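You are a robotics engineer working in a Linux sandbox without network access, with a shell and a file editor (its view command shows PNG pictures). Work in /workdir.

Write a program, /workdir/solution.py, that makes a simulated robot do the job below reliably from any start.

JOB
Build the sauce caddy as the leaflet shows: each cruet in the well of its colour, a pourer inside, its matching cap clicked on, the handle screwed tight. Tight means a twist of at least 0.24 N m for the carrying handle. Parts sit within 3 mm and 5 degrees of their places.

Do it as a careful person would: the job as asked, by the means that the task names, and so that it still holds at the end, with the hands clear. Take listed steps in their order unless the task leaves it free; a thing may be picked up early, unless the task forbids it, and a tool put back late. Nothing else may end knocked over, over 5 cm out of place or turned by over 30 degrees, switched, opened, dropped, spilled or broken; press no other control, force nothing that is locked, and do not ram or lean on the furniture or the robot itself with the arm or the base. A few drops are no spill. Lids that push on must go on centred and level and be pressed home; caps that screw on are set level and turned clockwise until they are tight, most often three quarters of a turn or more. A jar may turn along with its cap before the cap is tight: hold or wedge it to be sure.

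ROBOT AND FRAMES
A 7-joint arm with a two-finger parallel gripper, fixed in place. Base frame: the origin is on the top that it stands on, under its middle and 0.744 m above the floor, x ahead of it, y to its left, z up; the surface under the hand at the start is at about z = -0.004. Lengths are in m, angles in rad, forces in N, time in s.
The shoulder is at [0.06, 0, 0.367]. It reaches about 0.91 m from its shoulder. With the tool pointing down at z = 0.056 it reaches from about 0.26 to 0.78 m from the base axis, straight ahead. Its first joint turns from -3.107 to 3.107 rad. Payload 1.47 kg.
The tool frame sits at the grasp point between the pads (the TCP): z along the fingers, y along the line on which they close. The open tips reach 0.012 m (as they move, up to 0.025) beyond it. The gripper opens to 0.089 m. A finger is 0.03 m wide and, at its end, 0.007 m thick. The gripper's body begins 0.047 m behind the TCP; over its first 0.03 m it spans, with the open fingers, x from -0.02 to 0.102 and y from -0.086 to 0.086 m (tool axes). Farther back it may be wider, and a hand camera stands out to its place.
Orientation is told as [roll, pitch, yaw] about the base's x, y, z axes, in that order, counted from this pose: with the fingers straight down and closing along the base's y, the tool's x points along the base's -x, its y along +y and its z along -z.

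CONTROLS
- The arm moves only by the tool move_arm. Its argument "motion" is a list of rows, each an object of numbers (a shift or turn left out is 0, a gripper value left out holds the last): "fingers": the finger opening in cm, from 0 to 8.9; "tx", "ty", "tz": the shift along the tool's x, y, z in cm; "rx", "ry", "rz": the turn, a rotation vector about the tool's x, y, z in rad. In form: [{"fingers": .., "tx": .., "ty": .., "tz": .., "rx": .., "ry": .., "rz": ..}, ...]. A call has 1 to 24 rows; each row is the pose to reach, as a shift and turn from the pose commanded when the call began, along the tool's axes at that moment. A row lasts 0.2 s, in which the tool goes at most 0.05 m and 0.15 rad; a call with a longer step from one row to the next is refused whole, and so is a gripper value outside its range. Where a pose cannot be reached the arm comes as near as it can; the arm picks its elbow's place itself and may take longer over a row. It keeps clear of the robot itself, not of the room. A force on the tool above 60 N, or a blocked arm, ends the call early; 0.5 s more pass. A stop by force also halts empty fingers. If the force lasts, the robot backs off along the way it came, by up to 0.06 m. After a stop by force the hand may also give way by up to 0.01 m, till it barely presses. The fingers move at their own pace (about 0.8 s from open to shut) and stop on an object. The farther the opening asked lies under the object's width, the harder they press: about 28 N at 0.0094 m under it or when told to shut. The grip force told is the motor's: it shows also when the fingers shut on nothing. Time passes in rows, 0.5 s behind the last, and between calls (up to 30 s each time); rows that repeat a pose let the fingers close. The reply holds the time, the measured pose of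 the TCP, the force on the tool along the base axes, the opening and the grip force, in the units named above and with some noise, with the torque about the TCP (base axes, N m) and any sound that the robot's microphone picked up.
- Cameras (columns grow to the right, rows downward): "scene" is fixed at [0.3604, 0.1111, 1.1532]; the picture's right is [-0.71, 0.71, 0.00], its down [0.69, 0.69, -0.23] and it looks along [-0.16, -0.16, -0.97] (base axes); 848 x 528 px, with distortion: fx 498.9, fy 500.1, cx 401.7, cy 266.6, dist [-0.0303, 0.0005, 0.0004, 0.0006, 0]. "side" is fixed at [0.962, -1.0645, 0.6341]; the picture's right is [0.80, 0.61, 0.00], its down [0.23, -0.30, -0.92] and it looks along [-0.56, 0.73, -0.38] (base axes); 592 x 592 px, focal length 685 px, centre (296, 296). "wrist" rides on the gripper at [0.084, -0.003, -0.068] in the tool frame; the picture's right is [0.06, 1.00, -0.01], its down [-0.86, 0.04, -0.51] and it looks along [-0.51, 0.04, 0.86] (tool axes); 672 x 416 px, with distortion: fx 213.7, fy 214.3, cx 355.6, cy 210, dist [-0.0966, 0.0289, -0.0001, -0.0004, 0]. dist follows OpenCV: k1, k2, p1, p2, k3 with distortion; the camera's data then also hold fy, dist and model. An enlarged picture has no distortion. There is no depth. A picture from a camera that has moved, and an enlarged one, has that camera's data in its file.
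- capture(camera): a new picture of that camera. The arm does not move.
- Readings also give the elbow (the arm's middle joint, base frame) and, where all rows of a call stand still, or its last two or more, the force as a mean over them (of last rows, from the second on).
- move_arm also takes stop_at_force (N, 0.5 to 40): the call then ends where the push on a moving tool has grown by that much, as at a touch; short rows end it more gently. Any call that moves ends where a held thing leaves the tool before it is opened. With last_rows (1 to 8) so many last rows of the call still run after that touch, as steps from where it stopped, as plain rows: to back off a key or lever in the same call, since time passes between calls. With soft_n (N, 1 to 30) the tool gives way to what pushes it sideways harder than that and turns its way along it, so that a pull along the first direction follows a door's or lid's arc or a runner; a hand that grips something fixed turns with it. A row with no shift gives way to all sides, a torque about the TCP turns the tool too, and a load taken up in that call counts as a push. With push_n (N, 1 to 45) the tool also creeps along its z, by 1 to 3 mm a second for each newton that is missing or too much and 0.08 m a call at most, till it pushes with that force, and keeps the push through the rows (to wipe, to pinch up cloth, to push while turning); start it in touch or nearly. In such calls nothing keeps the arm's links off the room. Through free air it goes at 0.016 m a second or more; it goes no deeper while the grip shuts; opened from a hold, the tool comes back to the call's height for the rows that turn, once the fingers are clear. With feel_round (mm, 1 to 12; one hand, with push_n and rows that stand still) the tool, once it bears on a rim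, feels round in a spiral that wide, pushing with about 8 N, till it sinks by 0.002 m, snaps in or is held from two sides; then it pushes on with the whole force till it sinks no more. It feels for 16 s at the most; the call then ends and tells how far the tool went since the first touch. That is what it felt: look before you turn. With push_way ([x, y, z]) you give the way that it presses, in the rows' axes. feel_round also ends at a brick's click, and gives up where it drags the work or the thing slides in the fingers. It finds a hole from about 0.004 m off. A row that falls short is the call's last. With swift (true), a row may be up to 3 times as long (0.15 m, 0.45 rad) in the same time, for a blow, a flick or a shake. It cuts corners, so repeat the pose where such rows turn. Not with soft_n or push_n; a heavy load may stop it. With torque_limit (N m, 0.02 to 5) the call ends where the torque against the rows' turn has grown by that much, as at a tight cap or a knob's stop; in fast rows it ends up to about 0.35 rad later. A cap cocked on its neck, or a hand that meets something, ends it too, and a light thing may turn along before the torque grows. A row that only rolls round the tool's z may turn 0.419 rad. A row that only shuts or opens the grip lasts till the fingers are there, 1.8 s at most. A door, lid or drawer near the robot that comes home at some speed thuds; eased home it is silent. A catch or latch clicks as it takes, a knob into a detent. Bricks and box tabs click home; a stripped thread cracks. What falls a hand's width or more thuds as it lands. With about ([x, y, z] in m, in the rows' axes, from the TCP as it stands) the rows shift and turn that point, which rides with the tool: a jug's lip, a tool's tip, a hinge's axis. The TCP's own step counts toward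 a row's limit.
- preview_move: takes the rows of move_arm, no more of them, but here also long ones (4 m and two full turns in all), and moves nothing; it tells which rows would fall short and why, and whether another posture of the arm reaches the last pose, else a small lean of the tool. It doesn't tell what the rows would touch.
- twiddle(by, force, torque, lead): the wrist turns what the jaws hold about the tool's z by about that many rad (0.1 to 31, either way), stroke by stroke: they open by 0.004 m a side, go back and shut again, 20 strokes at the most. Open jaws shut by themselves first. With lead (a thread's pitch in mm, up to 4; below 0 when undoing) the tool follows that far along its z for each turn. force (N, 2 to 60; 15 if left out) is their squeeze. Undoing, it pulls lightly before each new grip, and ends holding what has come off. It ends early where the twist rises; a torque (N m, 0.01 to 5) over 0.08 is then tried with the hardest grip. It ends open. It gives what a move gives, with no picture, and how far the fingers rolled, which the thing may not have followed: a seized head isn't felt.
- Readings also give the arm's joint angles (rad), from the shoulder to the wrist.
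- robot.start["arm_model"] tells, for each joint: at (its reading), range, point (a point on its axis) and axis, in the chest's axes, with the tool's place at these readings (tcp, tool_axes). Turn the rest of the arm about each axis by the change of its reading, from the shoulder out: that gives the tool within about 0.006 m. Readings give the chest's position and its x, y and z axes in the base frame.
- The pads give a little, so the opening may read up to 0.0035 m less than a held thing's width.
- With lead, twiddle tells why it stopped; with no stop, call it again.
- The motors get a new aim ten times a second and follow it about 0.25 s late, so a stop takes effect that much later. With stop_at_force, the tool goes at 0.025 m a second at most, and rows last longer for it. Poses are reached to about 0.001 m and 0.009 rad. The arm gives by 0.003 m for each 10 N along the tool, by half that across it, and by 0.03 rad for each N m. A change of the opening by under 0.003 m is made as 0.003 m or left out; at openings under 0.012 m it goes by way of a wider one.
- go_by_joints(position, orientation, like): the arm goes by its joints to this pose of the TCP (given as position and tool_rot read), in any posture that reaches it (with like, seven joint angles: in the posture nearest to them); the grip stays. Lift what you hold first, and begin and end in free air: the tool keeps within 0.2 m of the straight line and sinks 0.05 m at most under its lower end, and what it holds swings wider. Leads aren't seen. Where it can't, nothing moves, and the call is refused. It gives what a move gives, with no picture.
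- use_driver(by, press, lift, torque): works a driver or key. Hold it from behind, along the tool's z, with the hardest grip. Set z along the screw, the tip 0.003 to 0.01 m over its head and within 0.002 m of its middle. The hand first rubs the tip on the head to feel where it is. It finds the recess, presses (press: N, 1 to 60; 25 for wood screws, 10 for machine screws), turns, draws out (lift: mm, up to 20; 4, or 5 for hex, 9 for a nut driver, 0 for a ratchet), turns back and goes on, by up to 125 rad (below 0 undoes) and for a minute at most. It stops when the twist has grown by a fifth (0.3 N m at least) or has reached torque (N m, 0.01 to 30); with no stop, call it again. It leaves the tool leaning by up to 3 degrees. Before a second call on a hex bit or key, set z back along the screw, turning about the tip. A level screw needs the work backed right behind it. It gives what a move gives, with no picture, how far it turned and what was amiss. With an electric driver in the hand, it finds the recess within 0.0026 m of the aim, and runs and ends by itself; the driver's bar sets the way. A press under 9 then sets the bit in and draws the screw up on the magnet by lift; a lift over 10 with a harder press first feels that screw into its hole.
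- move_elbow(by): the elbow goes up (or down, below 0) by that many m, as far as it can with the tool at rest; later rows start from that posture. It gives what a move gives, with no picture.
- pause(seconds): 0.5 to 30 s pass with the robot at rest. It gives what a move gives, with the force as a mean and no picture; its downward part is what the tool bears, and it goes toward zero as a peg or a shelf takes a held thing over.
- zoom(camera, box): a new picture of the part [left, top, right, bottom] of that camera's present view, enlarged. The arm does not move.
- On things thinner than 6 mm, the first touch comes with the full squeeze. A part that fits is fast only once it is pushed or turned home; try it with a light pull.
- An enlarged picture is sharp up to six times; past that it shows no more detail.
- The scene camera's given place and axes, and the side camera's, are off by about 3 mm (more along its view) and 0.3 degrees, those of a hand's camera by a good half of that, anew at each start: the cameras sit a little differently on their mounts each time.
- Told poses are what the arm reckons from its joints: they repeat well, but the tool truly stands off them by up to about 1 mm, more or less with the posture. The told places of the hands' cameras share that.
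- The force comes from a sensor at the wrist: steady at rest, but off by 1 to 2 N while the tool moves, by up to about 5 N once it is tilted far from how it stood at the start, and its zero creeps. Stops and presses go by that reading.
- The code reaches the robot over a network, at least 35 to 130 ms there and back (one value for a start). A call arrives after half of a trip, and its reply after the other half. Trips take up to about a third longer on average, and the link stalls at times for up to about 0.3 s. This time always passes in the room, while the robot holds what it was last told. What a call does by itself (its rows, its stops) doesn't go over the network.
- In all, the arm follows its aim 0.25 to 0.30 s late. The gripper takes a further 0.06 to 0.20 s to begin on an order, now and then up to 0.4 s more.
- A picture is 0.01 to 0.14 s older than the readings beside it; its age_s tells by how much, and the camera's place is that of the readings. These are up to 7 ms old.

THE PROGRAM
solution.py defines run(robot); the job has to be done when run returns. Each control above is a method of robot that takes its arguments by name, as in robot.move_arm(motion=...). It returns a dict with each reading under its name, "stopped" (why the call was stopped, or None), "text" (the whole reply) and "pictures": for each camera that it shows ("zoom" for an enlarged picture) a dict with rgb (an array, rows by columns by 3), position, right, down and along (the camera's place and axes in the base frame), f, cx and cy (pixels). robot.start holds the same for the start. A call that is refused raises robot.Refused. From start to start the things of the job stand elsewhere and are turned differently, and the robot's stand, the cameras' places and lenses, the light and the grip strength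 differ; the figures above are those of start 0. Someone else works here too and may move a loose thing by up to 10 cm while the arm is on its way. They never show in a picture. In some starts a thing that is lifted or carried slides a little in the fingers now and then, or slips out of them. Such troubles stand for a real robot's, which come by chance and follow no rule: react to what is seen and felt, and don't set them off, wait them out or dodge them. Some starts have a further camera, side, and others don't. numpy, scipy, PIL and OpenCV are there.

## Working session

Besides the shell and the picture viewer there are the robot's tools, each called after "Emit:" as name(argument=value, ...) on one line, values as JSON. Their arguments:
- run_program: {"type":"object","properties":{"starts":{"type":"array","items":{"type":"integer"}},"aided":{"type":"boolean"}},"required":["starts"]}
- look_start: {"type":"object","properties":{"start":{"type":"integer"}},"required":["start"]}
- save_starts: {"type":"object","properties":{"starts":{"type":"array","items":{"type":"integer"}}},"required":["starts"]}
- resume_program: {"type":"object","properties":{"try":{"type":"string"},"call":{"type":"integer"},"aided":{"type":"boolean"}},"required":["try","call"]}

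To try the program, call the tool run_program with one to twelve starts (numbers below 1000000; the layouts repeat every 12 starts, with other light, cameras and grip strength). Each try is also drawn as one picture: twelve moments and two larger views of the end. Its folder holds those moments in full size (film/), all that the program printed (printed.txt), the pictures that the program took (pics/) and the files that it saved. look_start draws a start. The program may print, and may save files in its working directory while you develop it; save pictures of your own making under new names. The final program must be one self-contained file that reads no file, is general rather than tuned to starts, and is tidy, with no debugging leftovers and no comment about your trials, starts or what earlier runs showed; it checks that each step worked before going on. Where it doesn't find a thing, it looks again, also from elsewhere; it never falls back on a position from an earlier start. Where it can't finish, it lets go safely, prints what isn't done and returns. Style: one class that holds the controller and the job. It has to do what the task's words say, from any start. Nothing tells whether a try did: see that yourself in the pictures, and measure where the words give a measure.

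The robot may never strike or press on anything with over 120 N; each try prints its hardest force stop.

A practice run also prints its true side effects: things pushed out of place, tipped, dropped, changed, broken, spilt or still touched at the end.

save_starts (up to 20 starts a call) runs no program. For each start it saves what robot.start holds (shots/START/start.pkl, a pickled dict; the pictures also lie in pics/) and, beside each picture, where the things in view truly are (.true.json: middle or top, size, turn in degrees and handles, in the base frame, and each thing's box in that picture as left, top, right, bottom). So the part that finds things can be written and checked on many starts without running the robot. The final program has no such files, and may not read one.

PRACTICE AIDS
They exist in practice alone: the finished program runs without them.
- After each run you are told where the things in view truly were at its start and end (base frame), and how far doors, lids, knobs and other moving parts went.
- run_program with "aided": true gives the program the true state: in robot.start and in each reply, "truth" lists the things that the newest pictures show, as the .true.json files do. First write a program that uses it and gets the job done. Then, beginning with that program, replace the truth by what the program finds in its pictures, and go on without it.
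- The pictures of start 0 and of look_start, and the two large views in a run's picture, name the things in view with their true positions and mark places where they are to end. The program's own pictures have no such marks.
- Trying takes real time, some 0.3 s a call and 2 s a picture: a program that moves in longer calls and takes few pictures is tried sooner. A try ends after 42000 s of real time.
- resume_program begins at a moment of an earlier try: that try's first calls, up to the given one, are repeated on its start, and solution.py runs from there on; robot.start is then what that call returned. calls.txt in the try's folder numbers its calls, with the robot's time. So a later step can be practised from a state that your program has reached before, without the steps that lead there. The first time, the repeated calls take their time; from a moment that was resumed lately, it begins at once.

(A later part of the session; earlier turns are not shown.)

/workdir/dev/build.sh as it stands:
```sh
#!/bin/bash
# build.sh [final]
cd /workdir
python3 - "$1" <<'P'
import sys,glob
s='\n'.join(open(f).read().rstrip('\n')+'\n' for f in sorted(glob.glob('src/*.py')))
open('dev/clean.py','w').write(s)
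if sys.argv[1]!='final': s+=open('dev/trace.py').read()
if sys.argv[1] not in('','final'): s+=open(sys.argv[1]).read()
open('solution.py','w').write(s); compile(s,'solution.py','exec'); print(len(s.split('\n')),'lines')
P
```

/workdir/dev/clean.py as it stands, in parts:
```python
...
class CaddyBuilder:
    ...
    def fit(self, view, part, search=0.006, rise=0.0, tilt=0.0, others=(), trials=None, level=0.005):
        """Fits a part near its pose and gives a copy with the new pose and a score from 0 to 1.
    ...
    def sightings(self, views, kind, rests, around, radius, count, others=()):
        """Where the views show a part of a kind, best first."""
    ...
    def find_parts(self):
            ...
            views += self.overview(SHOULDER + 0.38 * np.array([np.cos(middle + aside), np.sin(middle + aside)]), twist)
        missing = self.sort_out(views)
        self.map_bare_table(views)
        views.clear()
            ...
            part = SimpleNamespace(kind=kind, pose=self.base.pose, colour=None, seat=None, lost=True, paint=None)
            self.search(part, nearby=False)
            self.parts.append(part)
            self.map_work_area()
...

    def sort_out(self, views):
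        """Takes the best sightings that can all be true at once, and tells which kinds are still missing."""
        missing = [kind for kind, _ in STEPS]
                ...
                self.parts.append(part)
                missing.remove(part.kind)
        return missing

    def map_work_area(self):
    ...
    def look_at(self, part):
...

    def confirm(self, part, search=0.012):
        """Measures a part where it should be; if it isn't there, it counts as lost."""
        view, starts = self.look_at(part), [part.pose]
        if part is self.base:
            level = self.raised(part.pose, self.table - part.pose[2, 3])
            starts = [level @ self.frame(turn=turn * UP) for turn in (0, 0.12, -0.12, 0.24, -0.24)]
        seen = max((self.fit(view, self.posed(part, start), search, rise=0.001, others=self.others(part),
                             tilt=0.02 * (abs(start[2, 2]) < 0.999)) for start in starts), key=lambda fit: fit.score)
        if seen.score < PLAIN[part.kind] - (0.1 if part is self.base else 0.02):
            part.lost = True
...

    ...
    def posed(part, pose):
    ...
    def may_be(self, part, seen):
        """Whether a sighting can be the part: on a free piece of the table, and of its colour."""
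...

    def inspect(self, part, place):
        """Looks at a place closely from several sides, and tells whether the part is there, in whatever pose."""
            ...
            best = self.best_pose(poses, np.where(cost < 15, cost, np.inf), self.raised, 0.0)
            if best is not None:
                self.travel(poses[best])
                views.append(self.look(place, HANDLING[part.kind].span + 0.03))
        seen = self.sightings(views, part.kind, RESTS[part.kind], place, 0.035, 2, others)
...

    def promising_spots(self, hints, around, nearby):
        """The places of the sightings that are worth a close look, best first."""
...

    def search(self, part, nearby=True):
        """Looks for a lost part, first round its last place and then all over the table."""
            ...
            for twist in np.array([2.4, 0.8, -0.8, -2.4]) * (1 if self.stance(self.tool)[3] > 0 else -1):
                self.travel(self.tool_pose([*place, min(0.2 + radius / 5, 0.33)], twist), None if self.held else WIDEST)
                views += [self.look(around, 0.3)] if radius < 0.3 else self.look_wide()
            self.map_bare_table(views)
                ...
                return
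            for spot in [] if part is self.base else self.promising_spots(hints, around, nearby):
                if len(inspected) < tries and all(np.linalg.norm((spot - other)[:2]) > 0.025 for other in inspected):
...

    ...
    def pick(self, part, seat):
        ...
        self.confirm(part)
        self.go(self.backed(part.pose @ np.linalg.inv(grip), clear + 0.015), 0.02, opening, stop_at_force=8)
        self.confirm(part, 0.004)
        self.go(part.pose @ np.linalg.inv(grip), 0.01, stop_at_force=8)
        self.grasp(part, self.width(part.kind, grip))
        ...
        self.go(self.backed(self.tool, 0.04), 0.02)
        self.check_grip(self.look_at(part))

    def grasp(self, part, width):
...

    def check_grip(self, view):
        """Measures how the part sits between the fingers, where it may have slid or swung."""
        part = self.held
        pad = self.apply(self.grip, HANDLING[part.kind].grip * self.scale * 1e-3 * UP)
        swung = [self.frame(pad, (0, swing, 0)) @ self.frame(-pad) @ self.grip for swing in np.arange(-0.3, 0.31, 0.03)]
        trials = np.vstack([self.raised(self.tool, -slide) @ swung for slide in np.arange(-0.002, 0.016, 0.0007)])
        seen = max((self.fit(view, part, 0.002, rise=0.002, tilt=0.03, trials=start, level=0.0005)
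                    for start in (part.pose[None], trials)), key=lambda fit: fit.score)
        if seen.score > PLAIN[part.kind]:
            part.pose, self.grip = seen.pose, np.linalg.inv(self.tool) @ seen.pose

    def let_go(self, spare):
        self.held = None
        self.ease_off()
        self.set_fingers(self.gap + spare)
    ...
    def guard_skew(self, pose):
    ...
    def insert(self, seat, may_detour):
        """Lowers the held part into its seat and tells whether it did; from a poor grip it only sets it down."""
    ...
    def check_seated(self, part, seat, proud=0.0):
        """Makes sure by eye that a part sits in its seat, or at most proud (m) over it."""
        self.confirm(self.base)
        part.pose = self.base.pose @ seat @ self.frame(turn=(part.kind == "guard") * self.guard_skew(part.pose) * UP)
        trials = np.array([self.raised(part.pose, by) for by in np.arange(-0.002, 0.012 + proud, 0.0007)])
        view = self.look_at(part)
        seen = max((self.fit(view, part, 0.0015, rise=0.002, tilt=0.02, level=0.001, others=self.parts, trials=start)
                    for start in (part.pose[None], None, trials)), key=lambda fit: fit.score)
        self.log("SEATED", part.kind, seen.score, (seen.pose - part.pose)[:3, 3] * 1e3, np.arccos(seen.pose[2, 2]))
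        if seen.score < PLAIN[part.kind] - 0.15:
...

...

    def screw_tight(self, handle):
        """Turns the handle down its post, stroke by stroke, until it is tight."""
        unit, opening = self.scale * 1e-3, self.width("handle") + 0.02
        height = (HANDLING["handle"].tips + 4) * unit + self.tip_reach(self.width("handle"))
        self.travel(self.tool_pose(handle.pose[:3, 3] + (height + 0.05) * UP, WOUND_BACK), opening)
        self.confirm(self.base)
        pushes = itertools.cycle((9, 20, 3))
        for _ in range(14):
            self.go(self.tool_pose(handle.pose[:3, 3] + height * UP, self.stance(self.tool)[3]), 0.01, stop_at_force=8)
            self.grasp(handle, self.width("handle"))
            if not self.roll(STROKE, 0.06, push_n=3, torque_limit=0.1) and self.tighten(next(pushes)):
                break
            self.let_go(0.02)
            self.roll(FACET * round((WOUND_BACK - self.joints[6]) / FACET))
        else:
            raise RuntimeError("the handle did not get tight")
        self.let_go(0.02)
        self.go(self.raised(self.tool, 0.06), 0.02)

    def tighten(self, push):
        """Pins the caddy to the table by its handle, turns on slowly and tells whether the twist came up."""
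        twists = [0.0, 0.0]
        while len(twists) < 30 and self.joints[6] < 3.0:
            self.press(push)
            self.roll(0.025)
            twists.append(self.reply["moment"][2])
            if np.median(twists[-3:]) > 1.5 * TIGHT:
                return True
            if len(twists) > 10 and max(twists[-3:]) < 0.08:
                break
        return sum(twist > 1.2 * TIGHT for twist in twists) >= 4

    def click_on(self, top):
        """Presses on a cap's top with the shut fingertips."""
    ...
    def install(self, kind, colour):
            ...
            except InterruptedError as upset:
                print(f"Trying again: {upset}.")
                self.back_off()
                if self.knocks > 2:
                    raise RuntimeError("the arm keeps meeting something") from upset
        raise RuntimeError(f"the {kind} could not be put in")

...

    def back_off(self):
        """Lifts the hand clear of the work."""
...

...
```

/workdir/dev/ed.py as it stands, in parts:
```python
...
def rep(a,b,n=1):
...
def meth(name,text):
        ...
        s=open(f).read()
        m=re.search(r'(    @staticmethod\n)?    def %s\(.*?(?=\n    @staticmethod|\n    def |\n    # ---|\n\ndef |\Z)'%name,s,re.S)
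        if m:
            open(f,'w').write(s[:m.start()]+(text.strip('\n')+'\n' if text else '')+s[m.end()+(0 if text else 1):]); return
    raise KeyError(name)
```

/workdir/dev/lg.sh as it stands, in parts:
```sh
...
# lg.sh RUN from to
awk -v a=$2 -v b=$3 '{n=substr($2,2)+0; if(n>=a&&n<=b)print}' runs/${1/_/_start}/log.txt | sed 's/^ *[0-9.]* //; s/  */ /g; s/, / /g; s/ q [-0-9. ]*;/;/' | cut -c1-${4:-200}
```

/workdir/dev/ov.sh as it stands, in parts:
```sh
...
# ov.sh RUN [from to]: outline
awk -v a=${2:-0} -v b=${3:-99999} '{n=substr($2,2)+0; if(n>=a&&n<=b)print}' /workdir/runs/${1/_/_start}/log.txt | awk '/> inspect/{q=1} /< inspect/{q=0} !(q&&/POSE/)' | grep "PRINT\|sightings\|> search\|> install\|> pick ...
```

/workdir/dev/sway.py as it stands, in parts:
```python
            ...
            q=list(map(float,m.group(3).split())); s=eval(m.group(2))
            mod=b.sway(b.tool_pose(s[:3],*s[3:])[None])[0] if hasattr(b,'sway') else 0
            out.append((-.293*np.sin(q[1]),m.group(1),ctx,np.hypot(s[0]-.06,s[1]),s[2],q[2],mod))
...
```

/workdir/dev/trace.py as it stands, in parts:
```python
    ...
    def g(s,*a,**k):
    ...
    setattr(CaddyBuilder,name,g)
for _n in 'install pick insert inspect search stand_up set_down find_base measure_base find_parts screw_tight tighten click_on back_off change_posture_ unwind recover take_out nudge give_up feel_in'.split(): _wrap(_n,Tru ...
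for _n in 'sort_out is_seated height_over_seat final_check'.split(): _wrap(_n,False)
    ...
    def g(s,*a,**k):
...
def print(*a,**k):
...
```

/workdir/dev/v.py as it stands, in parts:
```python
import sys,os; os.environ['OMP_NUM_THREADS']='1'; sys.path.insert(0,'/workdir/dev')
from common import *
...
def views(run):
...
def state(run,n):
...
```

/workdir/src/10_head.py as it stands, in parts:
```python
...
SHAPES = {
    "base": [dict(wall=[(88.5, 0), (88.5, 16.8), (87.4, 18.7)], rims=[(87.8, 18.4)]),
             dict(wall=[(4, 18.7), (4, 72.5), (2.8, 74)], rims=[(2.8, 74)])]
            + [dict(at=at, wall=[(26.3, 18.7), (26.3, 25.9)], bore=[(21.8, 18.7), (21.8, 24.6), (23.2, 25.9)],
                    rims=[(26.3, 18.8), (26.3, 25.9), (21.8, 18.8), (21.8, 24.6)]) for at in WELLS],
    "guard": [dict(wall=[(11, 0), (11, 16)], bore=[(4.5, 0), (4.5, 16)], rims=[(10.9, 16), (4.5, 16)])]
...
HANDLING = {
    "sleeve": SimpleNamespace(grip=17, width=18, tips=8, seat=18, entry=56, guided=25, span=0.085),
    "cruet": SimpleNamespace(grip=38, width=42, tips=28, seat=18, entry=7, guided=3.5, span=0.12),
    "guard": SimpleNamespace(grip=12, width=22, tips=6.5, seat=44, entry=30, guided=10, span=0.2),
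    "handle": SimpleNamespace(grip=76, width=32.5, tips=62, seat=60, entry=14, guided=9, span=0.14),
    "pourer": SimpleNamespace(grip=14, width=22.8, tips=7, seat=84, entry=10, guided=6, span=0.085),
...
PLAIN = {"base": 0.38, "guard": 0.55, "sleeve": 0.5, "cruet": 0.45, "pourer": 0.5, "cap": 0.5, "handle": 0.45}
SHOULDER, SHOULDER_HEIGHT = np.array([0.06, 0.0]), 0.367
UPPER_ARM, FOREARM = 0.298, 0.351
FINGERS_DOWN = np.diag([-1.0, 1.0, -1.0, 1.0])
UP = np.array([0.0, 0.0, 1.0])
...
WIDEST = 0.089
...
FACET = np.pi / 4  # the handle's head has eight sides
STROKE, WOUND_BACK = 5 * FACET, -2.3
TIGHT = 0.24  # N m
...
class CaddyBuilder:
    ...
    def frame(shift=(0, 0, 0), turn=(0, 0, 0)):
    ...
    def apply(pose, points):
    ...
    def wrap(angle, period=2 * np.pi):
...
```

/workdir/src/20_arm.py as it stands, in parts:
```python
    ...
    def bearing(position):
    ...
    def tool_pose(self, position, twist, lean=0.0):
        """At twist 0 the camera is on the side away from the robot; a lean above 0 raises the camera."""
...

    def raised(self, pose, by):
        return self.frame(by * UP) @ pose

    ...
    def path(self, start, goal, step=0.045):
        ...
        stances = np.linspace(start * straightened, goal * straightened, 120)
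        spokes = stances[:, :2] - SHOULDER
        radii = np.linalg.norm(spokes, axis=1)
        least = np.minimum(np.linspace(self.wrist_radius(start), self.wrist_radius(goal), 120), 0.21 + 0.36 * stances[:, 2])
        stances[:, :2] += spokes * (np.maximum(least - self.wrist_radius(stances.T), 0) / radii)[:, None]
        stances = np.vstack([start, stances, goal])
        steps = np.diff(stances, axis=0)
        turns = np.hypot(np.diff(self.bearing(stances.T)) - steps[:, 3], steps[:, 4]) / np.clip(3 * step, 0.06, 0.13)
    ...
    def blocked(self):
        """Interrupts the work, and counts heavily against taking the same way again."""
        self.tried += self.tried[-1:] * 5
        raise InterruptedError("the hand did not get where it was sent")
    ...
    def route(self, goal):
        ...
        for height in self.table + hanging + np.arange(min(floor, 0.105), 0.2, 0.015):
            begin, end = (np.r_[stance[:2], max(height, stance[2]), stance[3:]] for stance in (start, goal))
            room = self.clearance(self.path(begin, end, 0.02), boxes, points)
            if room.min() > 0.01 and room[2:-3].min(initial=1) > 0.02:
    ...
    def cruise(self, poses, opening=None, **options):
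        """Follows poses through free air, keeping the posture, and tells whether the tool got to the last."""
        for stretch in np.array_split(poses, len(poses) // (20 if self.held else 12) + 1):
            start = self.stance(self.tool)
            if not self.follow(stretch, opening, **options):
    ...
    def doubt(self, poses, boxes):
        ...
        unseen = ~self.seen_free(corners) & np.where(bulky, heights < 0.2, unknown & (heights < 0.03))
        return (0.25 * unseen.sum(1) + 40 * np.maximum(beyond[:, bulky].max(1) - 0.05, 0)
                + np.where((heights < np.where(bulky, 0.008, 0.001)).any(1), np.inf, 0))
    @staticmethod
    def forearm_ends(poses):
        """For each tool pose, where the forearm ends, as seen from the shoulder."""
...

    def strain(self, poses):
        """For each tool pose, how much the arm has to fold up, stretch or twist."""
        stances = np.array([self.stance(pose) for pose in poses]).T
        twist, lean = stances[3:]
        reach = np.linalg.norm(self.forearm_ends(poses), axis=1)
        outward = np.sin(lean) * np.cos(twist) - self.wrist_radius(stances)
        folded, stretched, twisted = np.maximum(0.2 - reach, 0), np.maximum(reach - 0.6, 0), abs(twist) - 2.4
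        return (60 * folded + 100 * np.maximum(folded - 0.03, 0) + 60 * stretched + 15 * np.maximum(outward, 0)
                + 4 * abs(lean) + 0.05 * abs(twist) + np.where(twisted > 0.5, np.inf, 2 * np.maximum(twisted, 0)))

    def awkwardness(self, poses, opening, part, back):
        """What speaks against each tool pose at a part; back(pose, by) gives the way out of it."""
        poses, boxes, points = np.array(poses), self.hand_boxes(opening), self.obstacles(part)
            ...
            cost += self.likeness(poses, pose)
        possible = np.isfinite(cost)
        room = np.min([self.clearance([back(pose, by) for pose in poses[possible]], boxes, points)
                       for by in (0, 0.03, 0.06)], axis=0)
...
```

View /workdir/runs/019_start135/film.png

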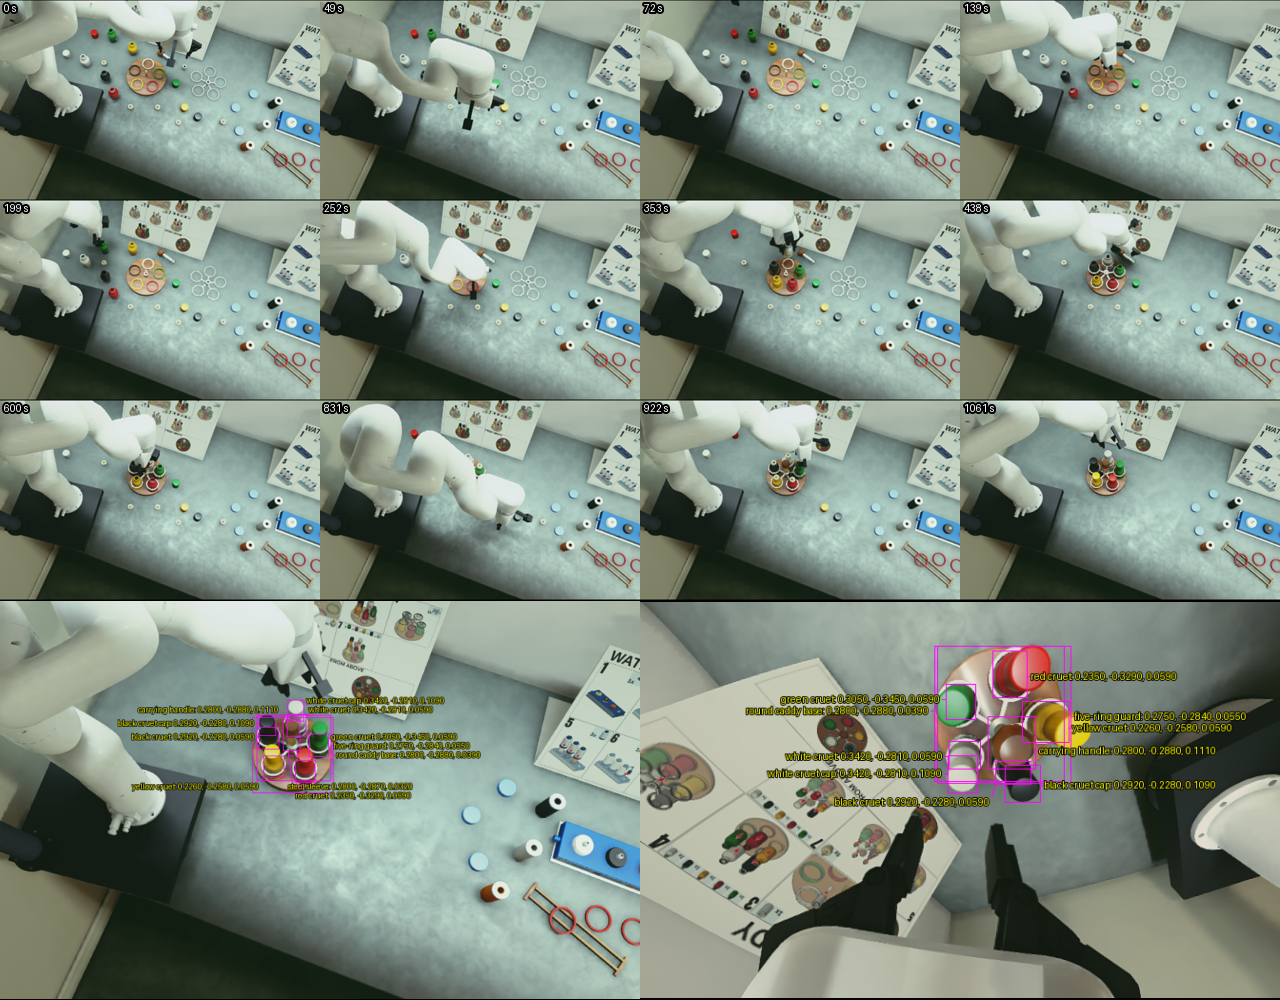

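```bash
cd /workdir && cat > dev/tplot.py <<'E'
import sys,re,glob,numpy as np,cv2
ims=[]
for r in sys.argv[1:]:
  for f in sorted(glob.glob(f'/workdir/runs/{r.replace("_","_start")}*/log.txt')):
    t=open(f).read(); m=re.search(r'> screw_tight(.*?)(> install|PRINT)',t,re.S)
    if not m: continue
    L=[l for l in m.group(1).split('\n')]; k=next(i for i,l in enumerate(L) if '> tighten' in l)
    D=[]
    for l in L[k-4:]:
        x=re.search(r'P(\[.*?\]) g(\S+) F (\[.*?\]) Mz (\S+)',l)
        if x: D.append([*eval(x.group(1)),float(x.group(2)),*eval(x.group(3)),float(x.group(4))])
    D=np.array(D[:-3]); im=np.full((240,1400,3),255,np.uint8); xs=np.arange(len(D))*min(20,1390/len(D))+5
    for y in (0,.24): cv2.line(im,(0,int(190-y*350)),(1400,int(190-y*350)),(200,200,200))
    g0=np.percentile(D[:,5],10)
    for v,c in((D[:,9]*350,(0,0,255)),(D[:,8]*5,(255,0,0)),(np.clip(D[:,5]-g0,-1,4)*40,(0,160,0)),((D[:,3]-D[3,3])%6.28*100,(0,0,0)),(np.hypot(D[:,6],D[:,7])*5,(255,180,0)),((D[:,2]-D[3,2])*2e4+150,(200,0,200))):
        cv2.polylines(im,[np.int32(np.c_[xs,190-v])],0,c,1,cv2.LINE_AA)
    cv2.putText(im,f.split('/')[3]+' red Mz, blue Fz, cyan Fxy, green gap, black twist, purple z',(5,232),0,.5,(0,0,0)); ims.append(im)
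cv2.imwrite('/tmp/v.png',np.vstack(ims))
E
python3 dev/tplot.py 019_140 019_139 019_144 019_138 015_131; awk '/> screw_tight/{p=1} /> tighten/{p=0} p' runs/019_start140/log.txt | sed 's/^ *[0-9.]* //; s/  */ /g; s/, / /g; s/ q [-0-9. ]*;/;/' | cut -c1-220 | tail -22
```

```text
#277 . m24 {'push_n': 3 'torque_limit': 0.1} P[0.261 -0.31 0.133 -0.874 0.002] g31.6 F [1.7 -1.9 2.2] Mz 0.02; 
#278 . m24 {'push_n': 3 'torque_limit': 0.1} P[0.26 -0.311 0.132 0.558 0.007] g31.2 F [0.5 -4.6 4.1] Mz 0.02; 
#279 . m18 {'push_n': 3 'torque_limit': 0.1} P[0.261 -0.308 0.132 1.634 -0.004] g31.2 F [0.6 -2.7 5.1] Mz 0.01; 
#280 . m1 P[0.261 -0.308 0.132 1.636 -0.003] g50.8 F [0.0 0.0 0.1] Mz 0.01; 
#281 . m10 P[0.26 -0.306 0.131 -2.293 0.002] g50.8 F [0.6 0.1 0.3] Mz 0.01; 
#282 . m1 {'stop_at_force': 8} P[0.261 -0.31 0.133 -2.295 0.002] g50.8 F [0.7 -0.2 -0.1] Mz 0.00; 
#283 . m1 P[0.26 -0.31 0.133 -2.296 0.002] g32.0 F [2.4 -0.6 0.0] Mz 0.02; 
#284 . m24 {'push_n': 3 'torque_limit': 0.1} P[0.259 -0.307 0.133 -0.869 0.0] g31.6 F [-3.3 4.8 2.5] Mz 0.04; 
#285 . m24 {'push_n': 3 'torque_limit': 0.1} P[0.263 -0.313 0.132 0.565 -0.002] g31.6 F [3.2 -1.0 -0.2] Mz 0.03; 
#286 . m18 {'push_n': 3 'torque_limit': 0.1} P[0.262 -0.315 0.132 1.63 -0.005] g31.6 F [3.2 -6.9 2.4] Mz 0.04; 
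#287 . m1 P[0.262 -0.315 0.132 1.631 -0.009] g51.2 F [0.4 0.1 -0.1] Mz 0.01; 
#288 . m10 P[0.26 -0.31 0.129 -2.299 -0.0] g51.2 F [0.3 -0.4 0.3] Mz 0.01; 
#289 . m1 {'stop_at_force': 8} P[0.26 -0.309 0.133 -2.294 -0.0] g51.2 F [0.1 0.0 -0.3] Mz 0.00; 
#290 . m1 P[0.262 -0.31 0.134 -2.294 -0.0] g31.6 F [3.0 0.1 0.8] Mz 0.03; 
#291 . m24 {'push_n': 3 'torque_limit': 0.1} P[0.262 -0.315 0.133 -0.873 0.007] g31.2 F [1.4 -5.9 5.1] Mz 0.07; 
#292 . m24 {'push_n': 3 'torque_limit': 0.1} P[0.257 -0.306 0.133 0.561 -0.001] g31.2 F [-7.1 -3.9 3.2] Mz 0.07; 
#293 . m18 {'push_n': 3 'torque_limit': 0.1} P[0.263 -0.306 0.133 1.63 -0.009] g31.2 F [-2.3 5.1 1.8] Mz 0.07; 
#294 . m1 P[0.263 -0.306 0.133 1.628 -0.009] g50.8 F [0.5 0.0 0.2] Mz 0.00; 
#295 . m10 P[0.265 -0.308 0.134 -2.288 0.007] g50.8 F [0.6 -0.1 -0.2] Mz 0.01; 
#296 . m1 {'stop_at_force': 8} P[0.261 -0.31 0.133 -2.291 -0.001] g50.8 F [0.5 0.4 0.1] Mz 0.00; 
#297 . m1 P[0.263 -0.311 0.134 -2.289 -0.005] g32.0 F [5.4 -1.1 0.3] Mz -0.02; 
#298 . m24 {'push_n': 3 'torque_limit': 0.1} P[0.258 -0.307 0.133 -1.562 0.0] g32.0 F [0.6 0.2 0.4] Mz 0.00; STOP stopped in row 13: the torque grew by the amount asked; the commanded pose is now the measured one
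```

View /tmp/v.png

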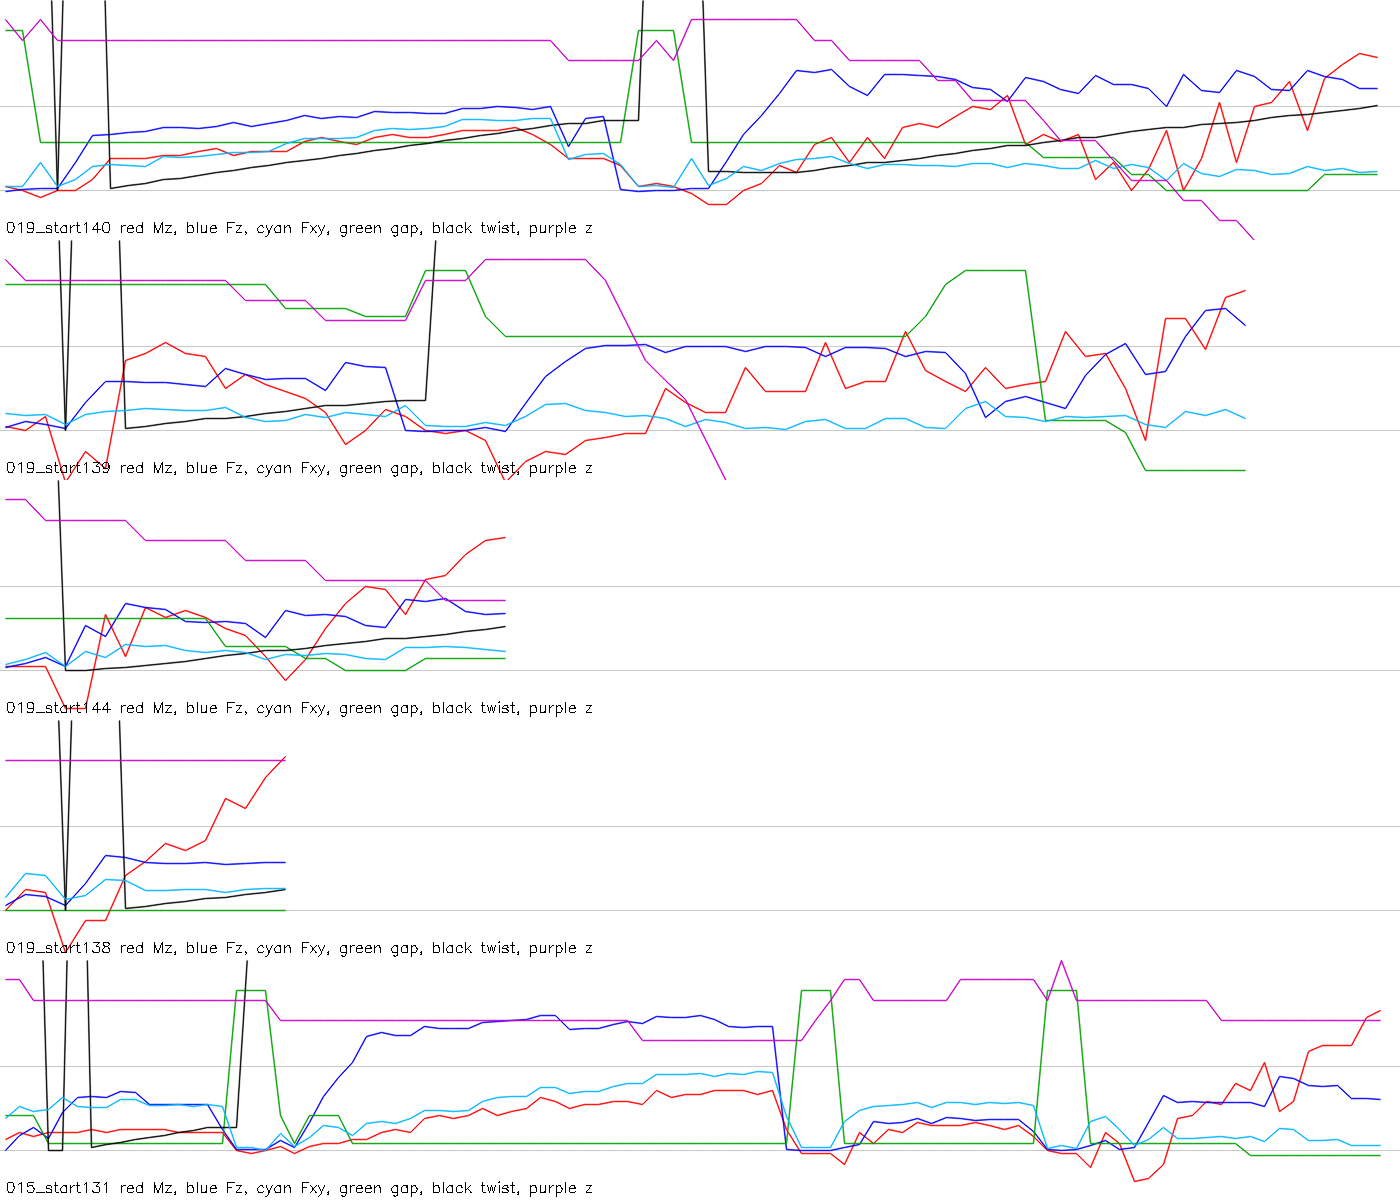

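```bash
cd /workdir && cat > dev/strokes.py <<'E'
import sys,re,glob,numpy as np
for r in sys.argv[1:]:
  for f in sorted(glob.glob(f'/workdir/runs/{r.replace("_","_start")}*/log.txt')):
    t=open(f).read(); m=re.search(r'> screw_tight(.*?)(> install|PRINT|END)',t,re.S)
    if not m: continue
    print(f.split('/')[3],end=' '); prev=None
    for l in m.group(1).split('\n'):
        x=re.search(r'P(\[.*?\]) g(\S+) F (\[.*?\]) Mz (\S+)',l)
        if '> tighten' in l: print('T',end=' ')
        if not x: continue
        P=np.array(eval(x.group(1))); F=np.hypot(*eval(x.group(3))[:2]); g=float(x.group(2))
        if 'push_n' in l:
            if prev: print('| g%.1f F%.0f:'%prev[1:],end=' '); P0=prev[0]; prev=None
            print('%.0f/%.0f'%(F,1e3*np.linalg.norm((P-P0)[:2])),end=' ')
        else: prev=(P,g,F)
    print()
E
python3 dev/strokes.py 019
```

```text
019_start135 | g34.9 F1: 1/0 4/0 3/0 | g35.9 F3: 3/1 5/2 9/1 | g34.9 F2: 3/1 4/2 7/1 | g35.9 F3: 2/1 5/1 7/1 | g34.9 F2: 3/1 7/1 7/1 | g35.9 F3: 1/0 T 
019_start136 | g34.8 F3: 2/0 3/1 3/1 | g34.4 F1: 3/1 4/2 7/2 | g35.2 F2: 3/1 3/1 3/0 | g34.4 F1: 4/1 3/1 3/0 | g35.2 F0: 1/0 1/1 3/1 | g34.4 F3: 5/0 4/1 5/1 | g35.2 F2: 4/1 4/1 3/1 | g34.4 F0: 1/0 T 
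019_start138 | g34.0 F1: 3/1 6/2 6/2 | g34.8 F3: 3/0 4/0 4/0 | g34.0 F2: 4/1 6/2 3/1 | g34.8 F2: 6/1 6/3 5/3 | g34.0 F3: 7/4 7/3 6/4 | g34.8 F3: 7/3 7/3 2/3 T 
019_start139 | g33.3 F3: 5/0 4/1 3/1 | g34.1 F3: 2/1 3/0 3/0 | g33.3 F2: 5/1 5/1 4/1 | g34.1 F1: 2/0 5/1 4/1 | g32.8 F1: 1/1 3/0 3/0 | g34.1 F3: 3/0 3/1 1/1 T | g33.3 F2: 1/0 T 
019_start140 | g31.6 F1: 2/0 1/0 4/0 | g31.6 F0: 3/1 5/1 6/2 | g31.6 F0: 3/1 5/2 3/1 | g32.0 F2: 6/3 3/4 8/5 | g31.6 F3: 6/5 8/6 6/4 | g32.0 F6: 1/6 T | g32.0 F6: 1/6 T 
019_start142 | g31.2 F1: 1/1 3/1 6/1 | g31.6 F3: 3/1 1/0 4/0 | g31.2 F2: 1/0 3/0 4/0 | g31.6 F2: 2/0 3/0 3/0 | g31.2 F1: 1/1 1/0 4/0 | g31.6 F2: 3/1 3/0 3/1 | g31.2 F1: 1/0 0/0 T 
019_start143 | g30.8 F1: 1/0 1/0 1/0 | g31.2 F3: 4/0 4/0 3/0 | g30.8 F1: 1/0 3/1 4/1 | g31.2 F3: 4/1 5/1 4/0 | g30.8 F3: 2/0 4/1 6/1 | g31.2 F3: 2/0 4/1 6/1 | g30.8 F3: 4/0 3/1 5/1 | g31.2 F3: 4/0 1/1 T 
019_start144 | g35.8 F2: 1/0 1/0 4/0 | g36.5 F1: 1/0 4/0 3/0 | g35.8 F1: 4/1 5/1 3/1 | g36.5 F1: 3/1 6/1 5/1 | g35.8 F2: 4/1 8/1 7/0 | g36.5 F1: 2/1 4/1 1/1 T 
```

```bash
cd /workdir && grep -h "out of reach" runs/019*/log.txt | sed 's/^ *[0-9.]* //; s/  */ /g; s/, / /g' | cut -c1-330; cat > /tmp/e5.py <<'E'
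import sys; sys.path.insert(0,'/workdir/dev')
from ed import *
meth('forearm_ends','');meth('sway','')
rep('''    def raised(self, pose, by):''','''    @staticmethod
    def arm_shape(stance):
        """How far the forearm's end is from the shoulder, and how far the upper arm leans back behind it."""
        x, y, z, twist, lean = stance
        axis = np.array([np.sin(lean) * np.cos(twist), np.sin(lean) * np.sin(twist), -np.cos(lean)])
        wrist = np.array([np.hypot(x - SHOULDER[0], y - SHOULDER[1]), 0 * z, z - SHOULDER_HEIGHT]) - 0.247 * axis
        to_elbow = np.array([-wrist[0], -wrist[1], UPPER_ARM - wrist[2]])
        offset = to_elbow - axis * (to_elbow * axis).sum(0)
        end = wrist + 0.076 * offset / np.linalg.norm(offset, axis=0)
        reach = np.linalg.norm(end, axis=0)
        spread = np.arccos(np.clip((UPPER_ARM ** 2 + reach ** 2 - FOREARM ** 2) / (2 * UPPER_ARM * reach), -1, 1))
        return reach, -UPPER_ARM * np.cos(np.minimum(np.arcsin(end[2] / reach) + spread + ELBOW_CROOK, np.pi))

    def kept_out(self, stances, least_radii=0.0):
        """Stances moved away from the shoulder until the upper arm stays out of the unseen room behind it."""
        outward = np.zeros_like(stances)
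        outward[:, :2] = (stances[:, :2] - SHOULDER) / np.linalg.norm(stances[:, :2] - SHOULDER, axis=1)[:, None]
        shifts = np.maximum(least_radii - self.wrist_radius(stances.T), 0) + np.arange(0, 0.3, 0.003)[:, None]
        options = stances + shifts[..., None] * outward
        return options[(self.arm_shape(options.T)[1] < SWAY).argmax(1), np.arange(len(stances))]

    def raised(self, pose, by):''')
rep('UPPER_ARM, FOREARM = 0.298, 0.351\n','UPPER_ARM, FOREARM, ELBOW_CROOK = 0.298, 0.351, 0.177\nSWAY = 0.15  # how far the upper arm may lean back\n')
meth('strain','''
    def strain(self, poses):
        """For each tool pose, how much the arm has to fold up, stretch, lean back or twist."""
        stances = np.array([self.stance(pose) for pose in poses]).T
        twist, lean = stances[3:]
        reach, sway = self.arm_shape(stances)
        outward = np.sin(lean) * np.cos(twist) - self.wrist_radius(stances)
        folded, stretched, twisted = np.maximum(0.2 - reach, 0), np.maximum(reach - 0.6, 0), abs(twist) - 2.4
        return (60 * folded + 100 * np.maximum(folded - 0.03, 0) + 60 * stretched + 15 * np.maximum(outward, 0)
                + 4 * abs(lean) + 0.05 * abs(twist) + 2 * np.maximum(twisted, 0)
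                + np.where((twisted > 0.5) | (sway > SWAY), np.inf, 0))
''')
rep('''        possible = np.isfinite(cost)
''','''        cost += 100 * np.maximum(self.arm_shape(np.array([self.stance(back(pose, 0.08)) for pose in poses]).T)[1] - SWAY, 0)
        possible = np.isfinite(cost)
''')
rep('''        spokes = stances[:, :2] - SHOULDER
        radii = np.linalg.norm(spokes, axis=1)
        least = np.minimum(np.linspace(self.wrist_radius(start), self.wrist_radius(goal), 120), 0.21 + 0.36 * stances[:, 2])
        stances[:, :2] += spokes * (np.maximum(least - self.wrist_radius(stances.T), 0) / radii)[:, None]
        stances = np.vstack([start, stances, goal])
''','''        radii = np.linspace(self.wrist_radius(start), self.wrist_radius(goal), 120)
        stances = np.vstack([start, self.kept_out(stances, np.minimum(radii, 0.21 + 0.36 * stances[:, 2])),
                             self.kept_out(goal[None])])
''')
rep('''            begin, end = (np.r_[stance[:2], max(height, stance[2]), stance[3:]] for stance in (start, goal))
''','''            begin, end = self.kept_out(np.array([[x, y, max(height, z), *turn] for x, y, z, *turn in (start, goal)]))
''')
rep('''        for stretch in np.array_split(poses, len(poses) // (20 if self.held else 12) + 1):
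''','''        stances = np.array([self.stance(pose) for pose in poses]).T
        swing = np.cumsum(abs(np.diff(self.bearing(stances))) + 0.25 * abs(self.wrap(np.diff(stances[3]))))
        marks = np.linspace(0, swing.max(initial=0), int(swing.max(initial=0) / 0.5) + 2)[1:-1]
        for stretch in np.split(np.array(poses), np.unique(np.searchsorted(swing, marks)) + 1):
''')
# spins
rep('''    def confirm(self, part, search=0.012):
        """Measures a part where it should be; if it isn't there, it counts as lost."""
        view, starts = self.look_at(part), [part.pose]
        if part is self.base:
            level = self.raised(part.pose, self.table - part.pose[2, 3])
            starts = [level @ self.frame(turn=turn * UP) for turn in (0, 0.12, -0.12, 0.24, -0.24)]
        seen = max((self.fit(view, self.posed(part, start), search, rise=0.001, others=self.others(part),
                             tilt=0.02 * (abs(start[2, 2]) < 0.999)) for start in starts), key=lambda fit: fit.score)
''','''    def spun(self, part, most):
        """A part's pose and, where it would look different, its poses turned by up to most about the vertical."""
        if len(SHAPES[part.kind]) == 1 and abs(part.pose[2, 2]) > 0.9:
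            return [part.pose]
        middle = self.middle(part)
        return [self.frame(middle, turn * UP) @ self.frame(-middle) @ part.pose
                for turn in np.linspace(-most, most, 2 * round(most / 0.05) + 1)]

    def confirm(self, part, search=0.012):
        """Measures a part where it should be; if it isn't there, it counts as lost."""
        view = self.look_at(part)
        if part is self.base:
            part.pose[2, 3] = self.table
        for most in (0.05, 0.45):
            seen = max((self.fit(view, self.posed(part, start), search, rise=0.001, others=self.others(part),
                                 tilt=0.02 * (abs(start[2, 2]) < 0.999)) for start in self.spun(part, most)),
                       key=lambda fit: fit.score)
            if seen.score > PLAIN[part.kind] + 0.1:
                break
''')
meth('check_grip','''
    def check_grip(self, view):
        """Measures how the part sits between the fingers, where it may have slid, swung or spun."""
        part, fits = self.held, []
        pad = self.apply(part.pose, HANDLING[part.kind].grip * self.scale * 1e-3 * UP)
        upsets = np.array([self.frame(pad - slide * UP, swing * self.tool[:3, 1]) @ self.frame(-pad)
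                           for swing in np.arange(-0.3, 0.31, 0.03) for slide in np.arange(-0.002, 0.016, 0.0007)])
        for start in self.spun(part, 0.3 * (part.kind == "guard")):
            fits += [self.fit(view, self.posed(part, start), 0.002, rise=0.002, tilt=0.03, trials=trials, level=0.0005)
                     for trials in (start[None], upsets @ start)]
        seen = max(fits, key=lambda fit: fit.score)
        if seen.score > PLAIN[part.kind]:
            part.pose, self.grip = seen.pose, np.linalg.inv(self.tool) @ seen.pose
''')
rep('''        trials = np.array([self.raised(part.pose, by) for by in np.arange(-0.002, 0.012 + proud, 0.0007)])
        view = self.look_at(part)
        seen = max((self.fit(view, part, 0.0015, rise=0.002, tilt=0.02, level=0.001, others=self.parts, trials=start)
                    for start in (part.pose[None], None, trials)), key=lambda fit: fit.score)
''','''        lifts = np.array([self.frame(by * UP) for by in np.arange(-0.002, 0.012 + proud, 0.0007)])
        view = self.look_at(part)
        seen = max((self.fit(view, self.posed(part, start), 0.0015, rise=0.002, tilt=0.02, level=0.001,
                             others=self.others(part), trials=trials)
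                    for start in self.spun(part, 0.04) for trials in (start[None], None, lifts @ start)),
                   key=lambda fit: fit.score)
''')
rep('''        part.pose = self.base.pose @ seat @ self.frame(turn=(part.kind == "guard") * self.guard_skew(part.pose) * UP)
''','''        part.pose = self.base.pose @ seat
''')
meth('screw_tight','''
    def screw_tight(self, handle):
        """Turns the handle down its post, stroke by stroke, until it is tight."""
        width, pushes = self.width("handle"), itertools.cycle((9, 9, 16, 3))
        height = (HANDLING["handle"].tips + 4) * self.scale * 1e-3 + self.tip_reach(width)
        self.travel(self.tool_pose(handle.pose[:3, 3] + (height + 0.05) * UP, WOUND_BACK), width + 0.02)
        for _ in range(20):
            self.confirm(self.base)
            pose = self.tool_pose(handle.pose[:3, 3] + height * UP, self.stance(self.tool)[3])
            self.go(self.raised(pose, 0.035), 0.02, stop_at_force=8)
            self.go(pose, 0.02, stop_at_force=8)
            self.grasp(handle, width)
            tight = not self.roll(STROKE, 0.066, push_n=3, torque_limit=0.1) and self.tighten(next(pushes))
            self.let_go(0.02)
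            self.go(self.raised(self.tool, 0.05), 0.02)
            if tight:
                self.check_seated(handle, handle.seat)
                return
            self.roll(FACET * round((WOUND_BACK - self.joints[6]) / FACET))
        raise RuntimeError("the handle did not get tight")
''')
meth('tighten','''
    def tighten(self, push):
        """Pins the caddy to the table by its handle, turns on slowly and tells whether the twist came up."""
        twists, lowest = [0.0, 0.0], self.tool[2, 3] - 0.008
        while len(twists) < 42 and self.joints[6] < 3.0 and self.tool[2, 3] > lowest:
            self.press(push)
            self.roll(0.025)
            twists.append(self.reply["moment"][2])
            if np.median(twists[-3:]) > 1.5 * TIGHT:
                return True
            if len(twists) > 16 and max(twists[-14:]) < 0.5 * TIGHT:
                break
        return sum(twist > 1.2 * TIGHT for twist in twists) >= 4
''')
rep('STROKE, WOUND_BACK = 5 * FACET, -2.3','STROKE, WOUND_BACK = 4 * FACET, -2.0')
rep('self.tried += self.tried[-1:] * 5','self.tried += self.tried[-1:] * 15')
rep('''        return (0.25 * unseen.sum(1) + 40''','''        weights = 0.25 + 3 * unknown * np.maximum(1 - heights / 0.08, 0)
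        return ((weights * unseen).sum(1) + 40''')
rep('''clear + 0.015), 0.02, opening, stop_at_force=8)''','''clear + 0.015), 0.02, opening, stop_at_force=6)''')
rep('''self.go(part.pose @ np.linalg.inv(grip), 0.01, stop_at_force=8)''','''self.go(part.pose @ np.linalg.inv(grip), 0.01, stop_at_force=6)''')
# survey follow-up
rep('''        missing = self.sort_out(views)
''','''        missing, spare = self.sort_out(views)
''')
rep('''            self.search(part, nearby=False)
''','''            hints = [hint for hint in spare if hint.kind == kind and self.may_be(part, hint)]
            if not any(self.inspect(part, spot) for spot in self.promising_spots(hints)[:3]):
                self.search(part, nearby=False)
''')
rep('''can all be true at once, and tells which kinds are still missing."""''','''can all be true at once; gives the kinds still missing and all sightings."""''')
rep('''                missing.remove(part.kind)
        return missing
''','''                missing.remove(part.kind)
        return missing, seen
''')
rep('missing, spare = ','missing, seen = '); rep('for hint in spare if','for hint in seen if')
meth('promising_spots','''
    def promising_spots(self, hints, near=None):
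        """The places of the sightings that are worth a close look, best first."""
        spots = [self.middle(hint) for hint in hints]
        merits = [np.average([hint.score, 0.35], weights=[len(hint.weights), 40]) - PLAIN[hint.kind]
                  - max(self.beyond_work_area(spot), 0) - (0 if near is None else 0.15 * np.linalg.norm(spot - near))
                  - (np.linalg.norm(spot[:2] - SHOULDER) < 0.12) for hint, spot in zip(hints, spots)]
        return [spots[k] for k in np.argsort(merits)[::-1] if merits[k] > -0.17]
''')
rep('self.promising_spots(hints, around, nearby)','self.promising_spots(hints, around if nearby else None)')
rep('''            if best is not None:
                self.travel(poses[best])
                views.append''','''            if best is not None and self.visit(poses[best]):
                views.append''')
rep('''                self.travel(self.tool_pose([*place, min(0.2 + radius / 5, 0.33)], twist), None if self.held else WIDEST)
''','''                self.visit(self.tool_pose([*place, min(0.2 + radius / 5, 0.33)], twist), None if self.held else WIDEST)
''')
rep('''    def inspect(self, part, place):''','''    def visit(self, viewpoint, opening=None):
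        """Goes to a pose that can be done without, and tells whether the hand got there."""
        try:
            self.travel(viewpoint, opening)
        except InterruptedError as upset:
            self.recover(upset)
            return False
        return True

    def inspect(self, part, place):''')
rep('''                print(f"Trying again: {upset}.")
                self.back_off()
                if self.knocks > 2:
                    raise RuntimeError("the arm keeps meeting something") from upset
''','''                self.recover(upset)
''')
rep('''    def back_off(self):''','''    def recover(self, upset):
        print(f"Trying again: {upset}.")
        self.back_off()
        if self.knocks > 2:
            raise RuntimeError("the arm keeps meeting something") from upset

    def back_off(self):''')
E
python3 /tmp/e5.py; dev/build.sh; sed -i 's/ unwind recover take_out/ unwind take_out/' dev/trace.py; dev/build.sh; cat > /tmp/s5.py <<'E'
import sys,time; sys.path.insert(0,'/workdir/dev')
from v import *
b,v=state('019_141',70)
for p in b.parts: p.lost=False
t=time.time(); g=b.grip.copy(); b.check_grip(v); print(time.time()-t,(b.grip-g).round(4))
for a,c in(([.47,-.35,.195,-2.49,-.3],[.143,-.095,.195,-2.5,.3]),([.054,-.163,.03,0,-.4],[.054,-.163,.2,0,-.4]),([.1,-.2,.15,2,0],[.3,.3,.15,-2,.3])):
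    t=time.time(); P=b.path(np.array(a),np.array(c)); t=time.time()-t
    S=np.array([b.stance(p) for p in P]); print(t,len(P)); print(np.c_[S,b.arm_shape(S.T)[1]][::max(1,len(P)//6)])
E
python3 /tmp/s5.py
```

```text
#93 . m7 {'stop_at_force': 8} P[0.157 0.265 0.058 -1.051 0.005] g62.0 F [-0.3 0.2 0.1] Mz 0.01 q 1.1 0.2 0.0 2.9 -0.1 0.1 -1.0 ; out of reach approached as far as the arm can: row 7 (row 7: the arm would meet the robot's body; short by 0.008 m and 0.0 rad)
#176 . m7 {'stop_at_force': 8} P[0.194 0.232 0.055 -0.748 -0.199] g63.7 F [0.5 -0.1 0.2] Mz -0.01 q 1.0 0.2 0.0 2.8 -0.5 0.3 -0.3 ; out of reach approached as far as the arm can: row 7 (row 7: the arm would meet the robot's body; short by 0.003 m and 0.0 rad)
1569 lines
1569 lines
0.538276195526123 [[-0.074 -0.034  0.005 -0.001]
 [-0.034  0.074  0.001 -0.   ]
 [ 0.002 -0.005  0.    -0.   ]
 [ 0.     0.     0.     0.   ]]
0.0018107891082763672 9
[[ 0.437 -0.324  0.195 -2.491 -0.239 -0.056]
 [ 0.404 -0.298  0.195 -2.492 -0.179 -0.026]
 [ 0.371 -0.273  0.195 -2.493 -0.118  0.005]
 [ 0.338 -0.247  0.195 -2.494 -0.057  0.036]
 [ 0.305 -0.221  0.195 -2.495  0.003  0.069]
 [ 0.272 -0.195  0.195 -2.496  0.064  0.104]
 [ 0.239 -0.17   0.195 -2.497  0.125  0.139]
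 [ 0.215 -0.157  0.195 -2.499  0.214  0.148]
 [ 0.192 -0.151  0.195 -2.5    0.3    0.149]]
0.0015072822570800781 4
[[ 0.054 -0.163  0.073  0.    -0.4   -0.011]
 [ 0.054 -0.163  0.117  0.    -0.4    0.059]
 [ 0.054 -0.163  0.16   0.    -0.4    0.117]
 [ 0.054 -0.169  0.2    0.    -0.4    0.147]]
0.0022666454315185547 51
[[ 0.108 -0.217  0.15   1.943  0.     0.147]
 [ 0.196 -0.199  0.15   1.286  0.     0.121]
 [ 0.299 -0.112  0.15   0.779  0.     0.094]
 [ 0.322  0.029  0.15   0.289  0.     0.093]
 [ 0.288  0.133  0.15  -0.331  0.     0.093]
 [ 0.256  0.191  0.15  -1.127  0.     0.082]
 [ 0.3    0.3    0.15  -2.     0.04  -0.022]]
```

```bash
cd /workdir && cat > /tmp/e6.py <<'E'
import sys; sys.path.insert(0,'/workdir/dev')
from ed import *
rep('''        cost += 100 * np.maximum(self.arm_shape(np.array([self.stance(back(pose, 0.08)) for pose in poses]).T)[1] - SWAY, 0)
''','''        sway = self.arm_shape(np.array([self.stance(back(pose, 0.04)) for pose in poses]).T)[1]
        cost += np.where(sway > SWAY, np.inf, 60 * np.maximum(sway - SWAY + 0.05, 0))
''')
rep('reach, sway = self.arm_shape(stances)','reach = self.arm_shape(stances)[0]')
rep('''0.05 * abs(twist) + 2 * np.maximum(twisted, 0)
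                + np.where((twisted > 0.5) | (sway > SWAY), np.inf, 0))''','''0.05 * abs(twist) + np.where(twisted > 0.5, np.inf, 2 * np.maximum(twisted, 0)))''')
rep('fold up, stretch, lean back or twist','fold up, stretch or twist')
E
python3 /tmp/e6.py; dev/build.sh; sed -i "s/b.sway(b.tool_pose(s\[:3\],\*s\[3:\])\[None\])\[0\] if hasattr(b,'sway') else 0/b.arm_shape(np.array(s))[1]/" dev/sway.py
```

```text
1569 lines
```

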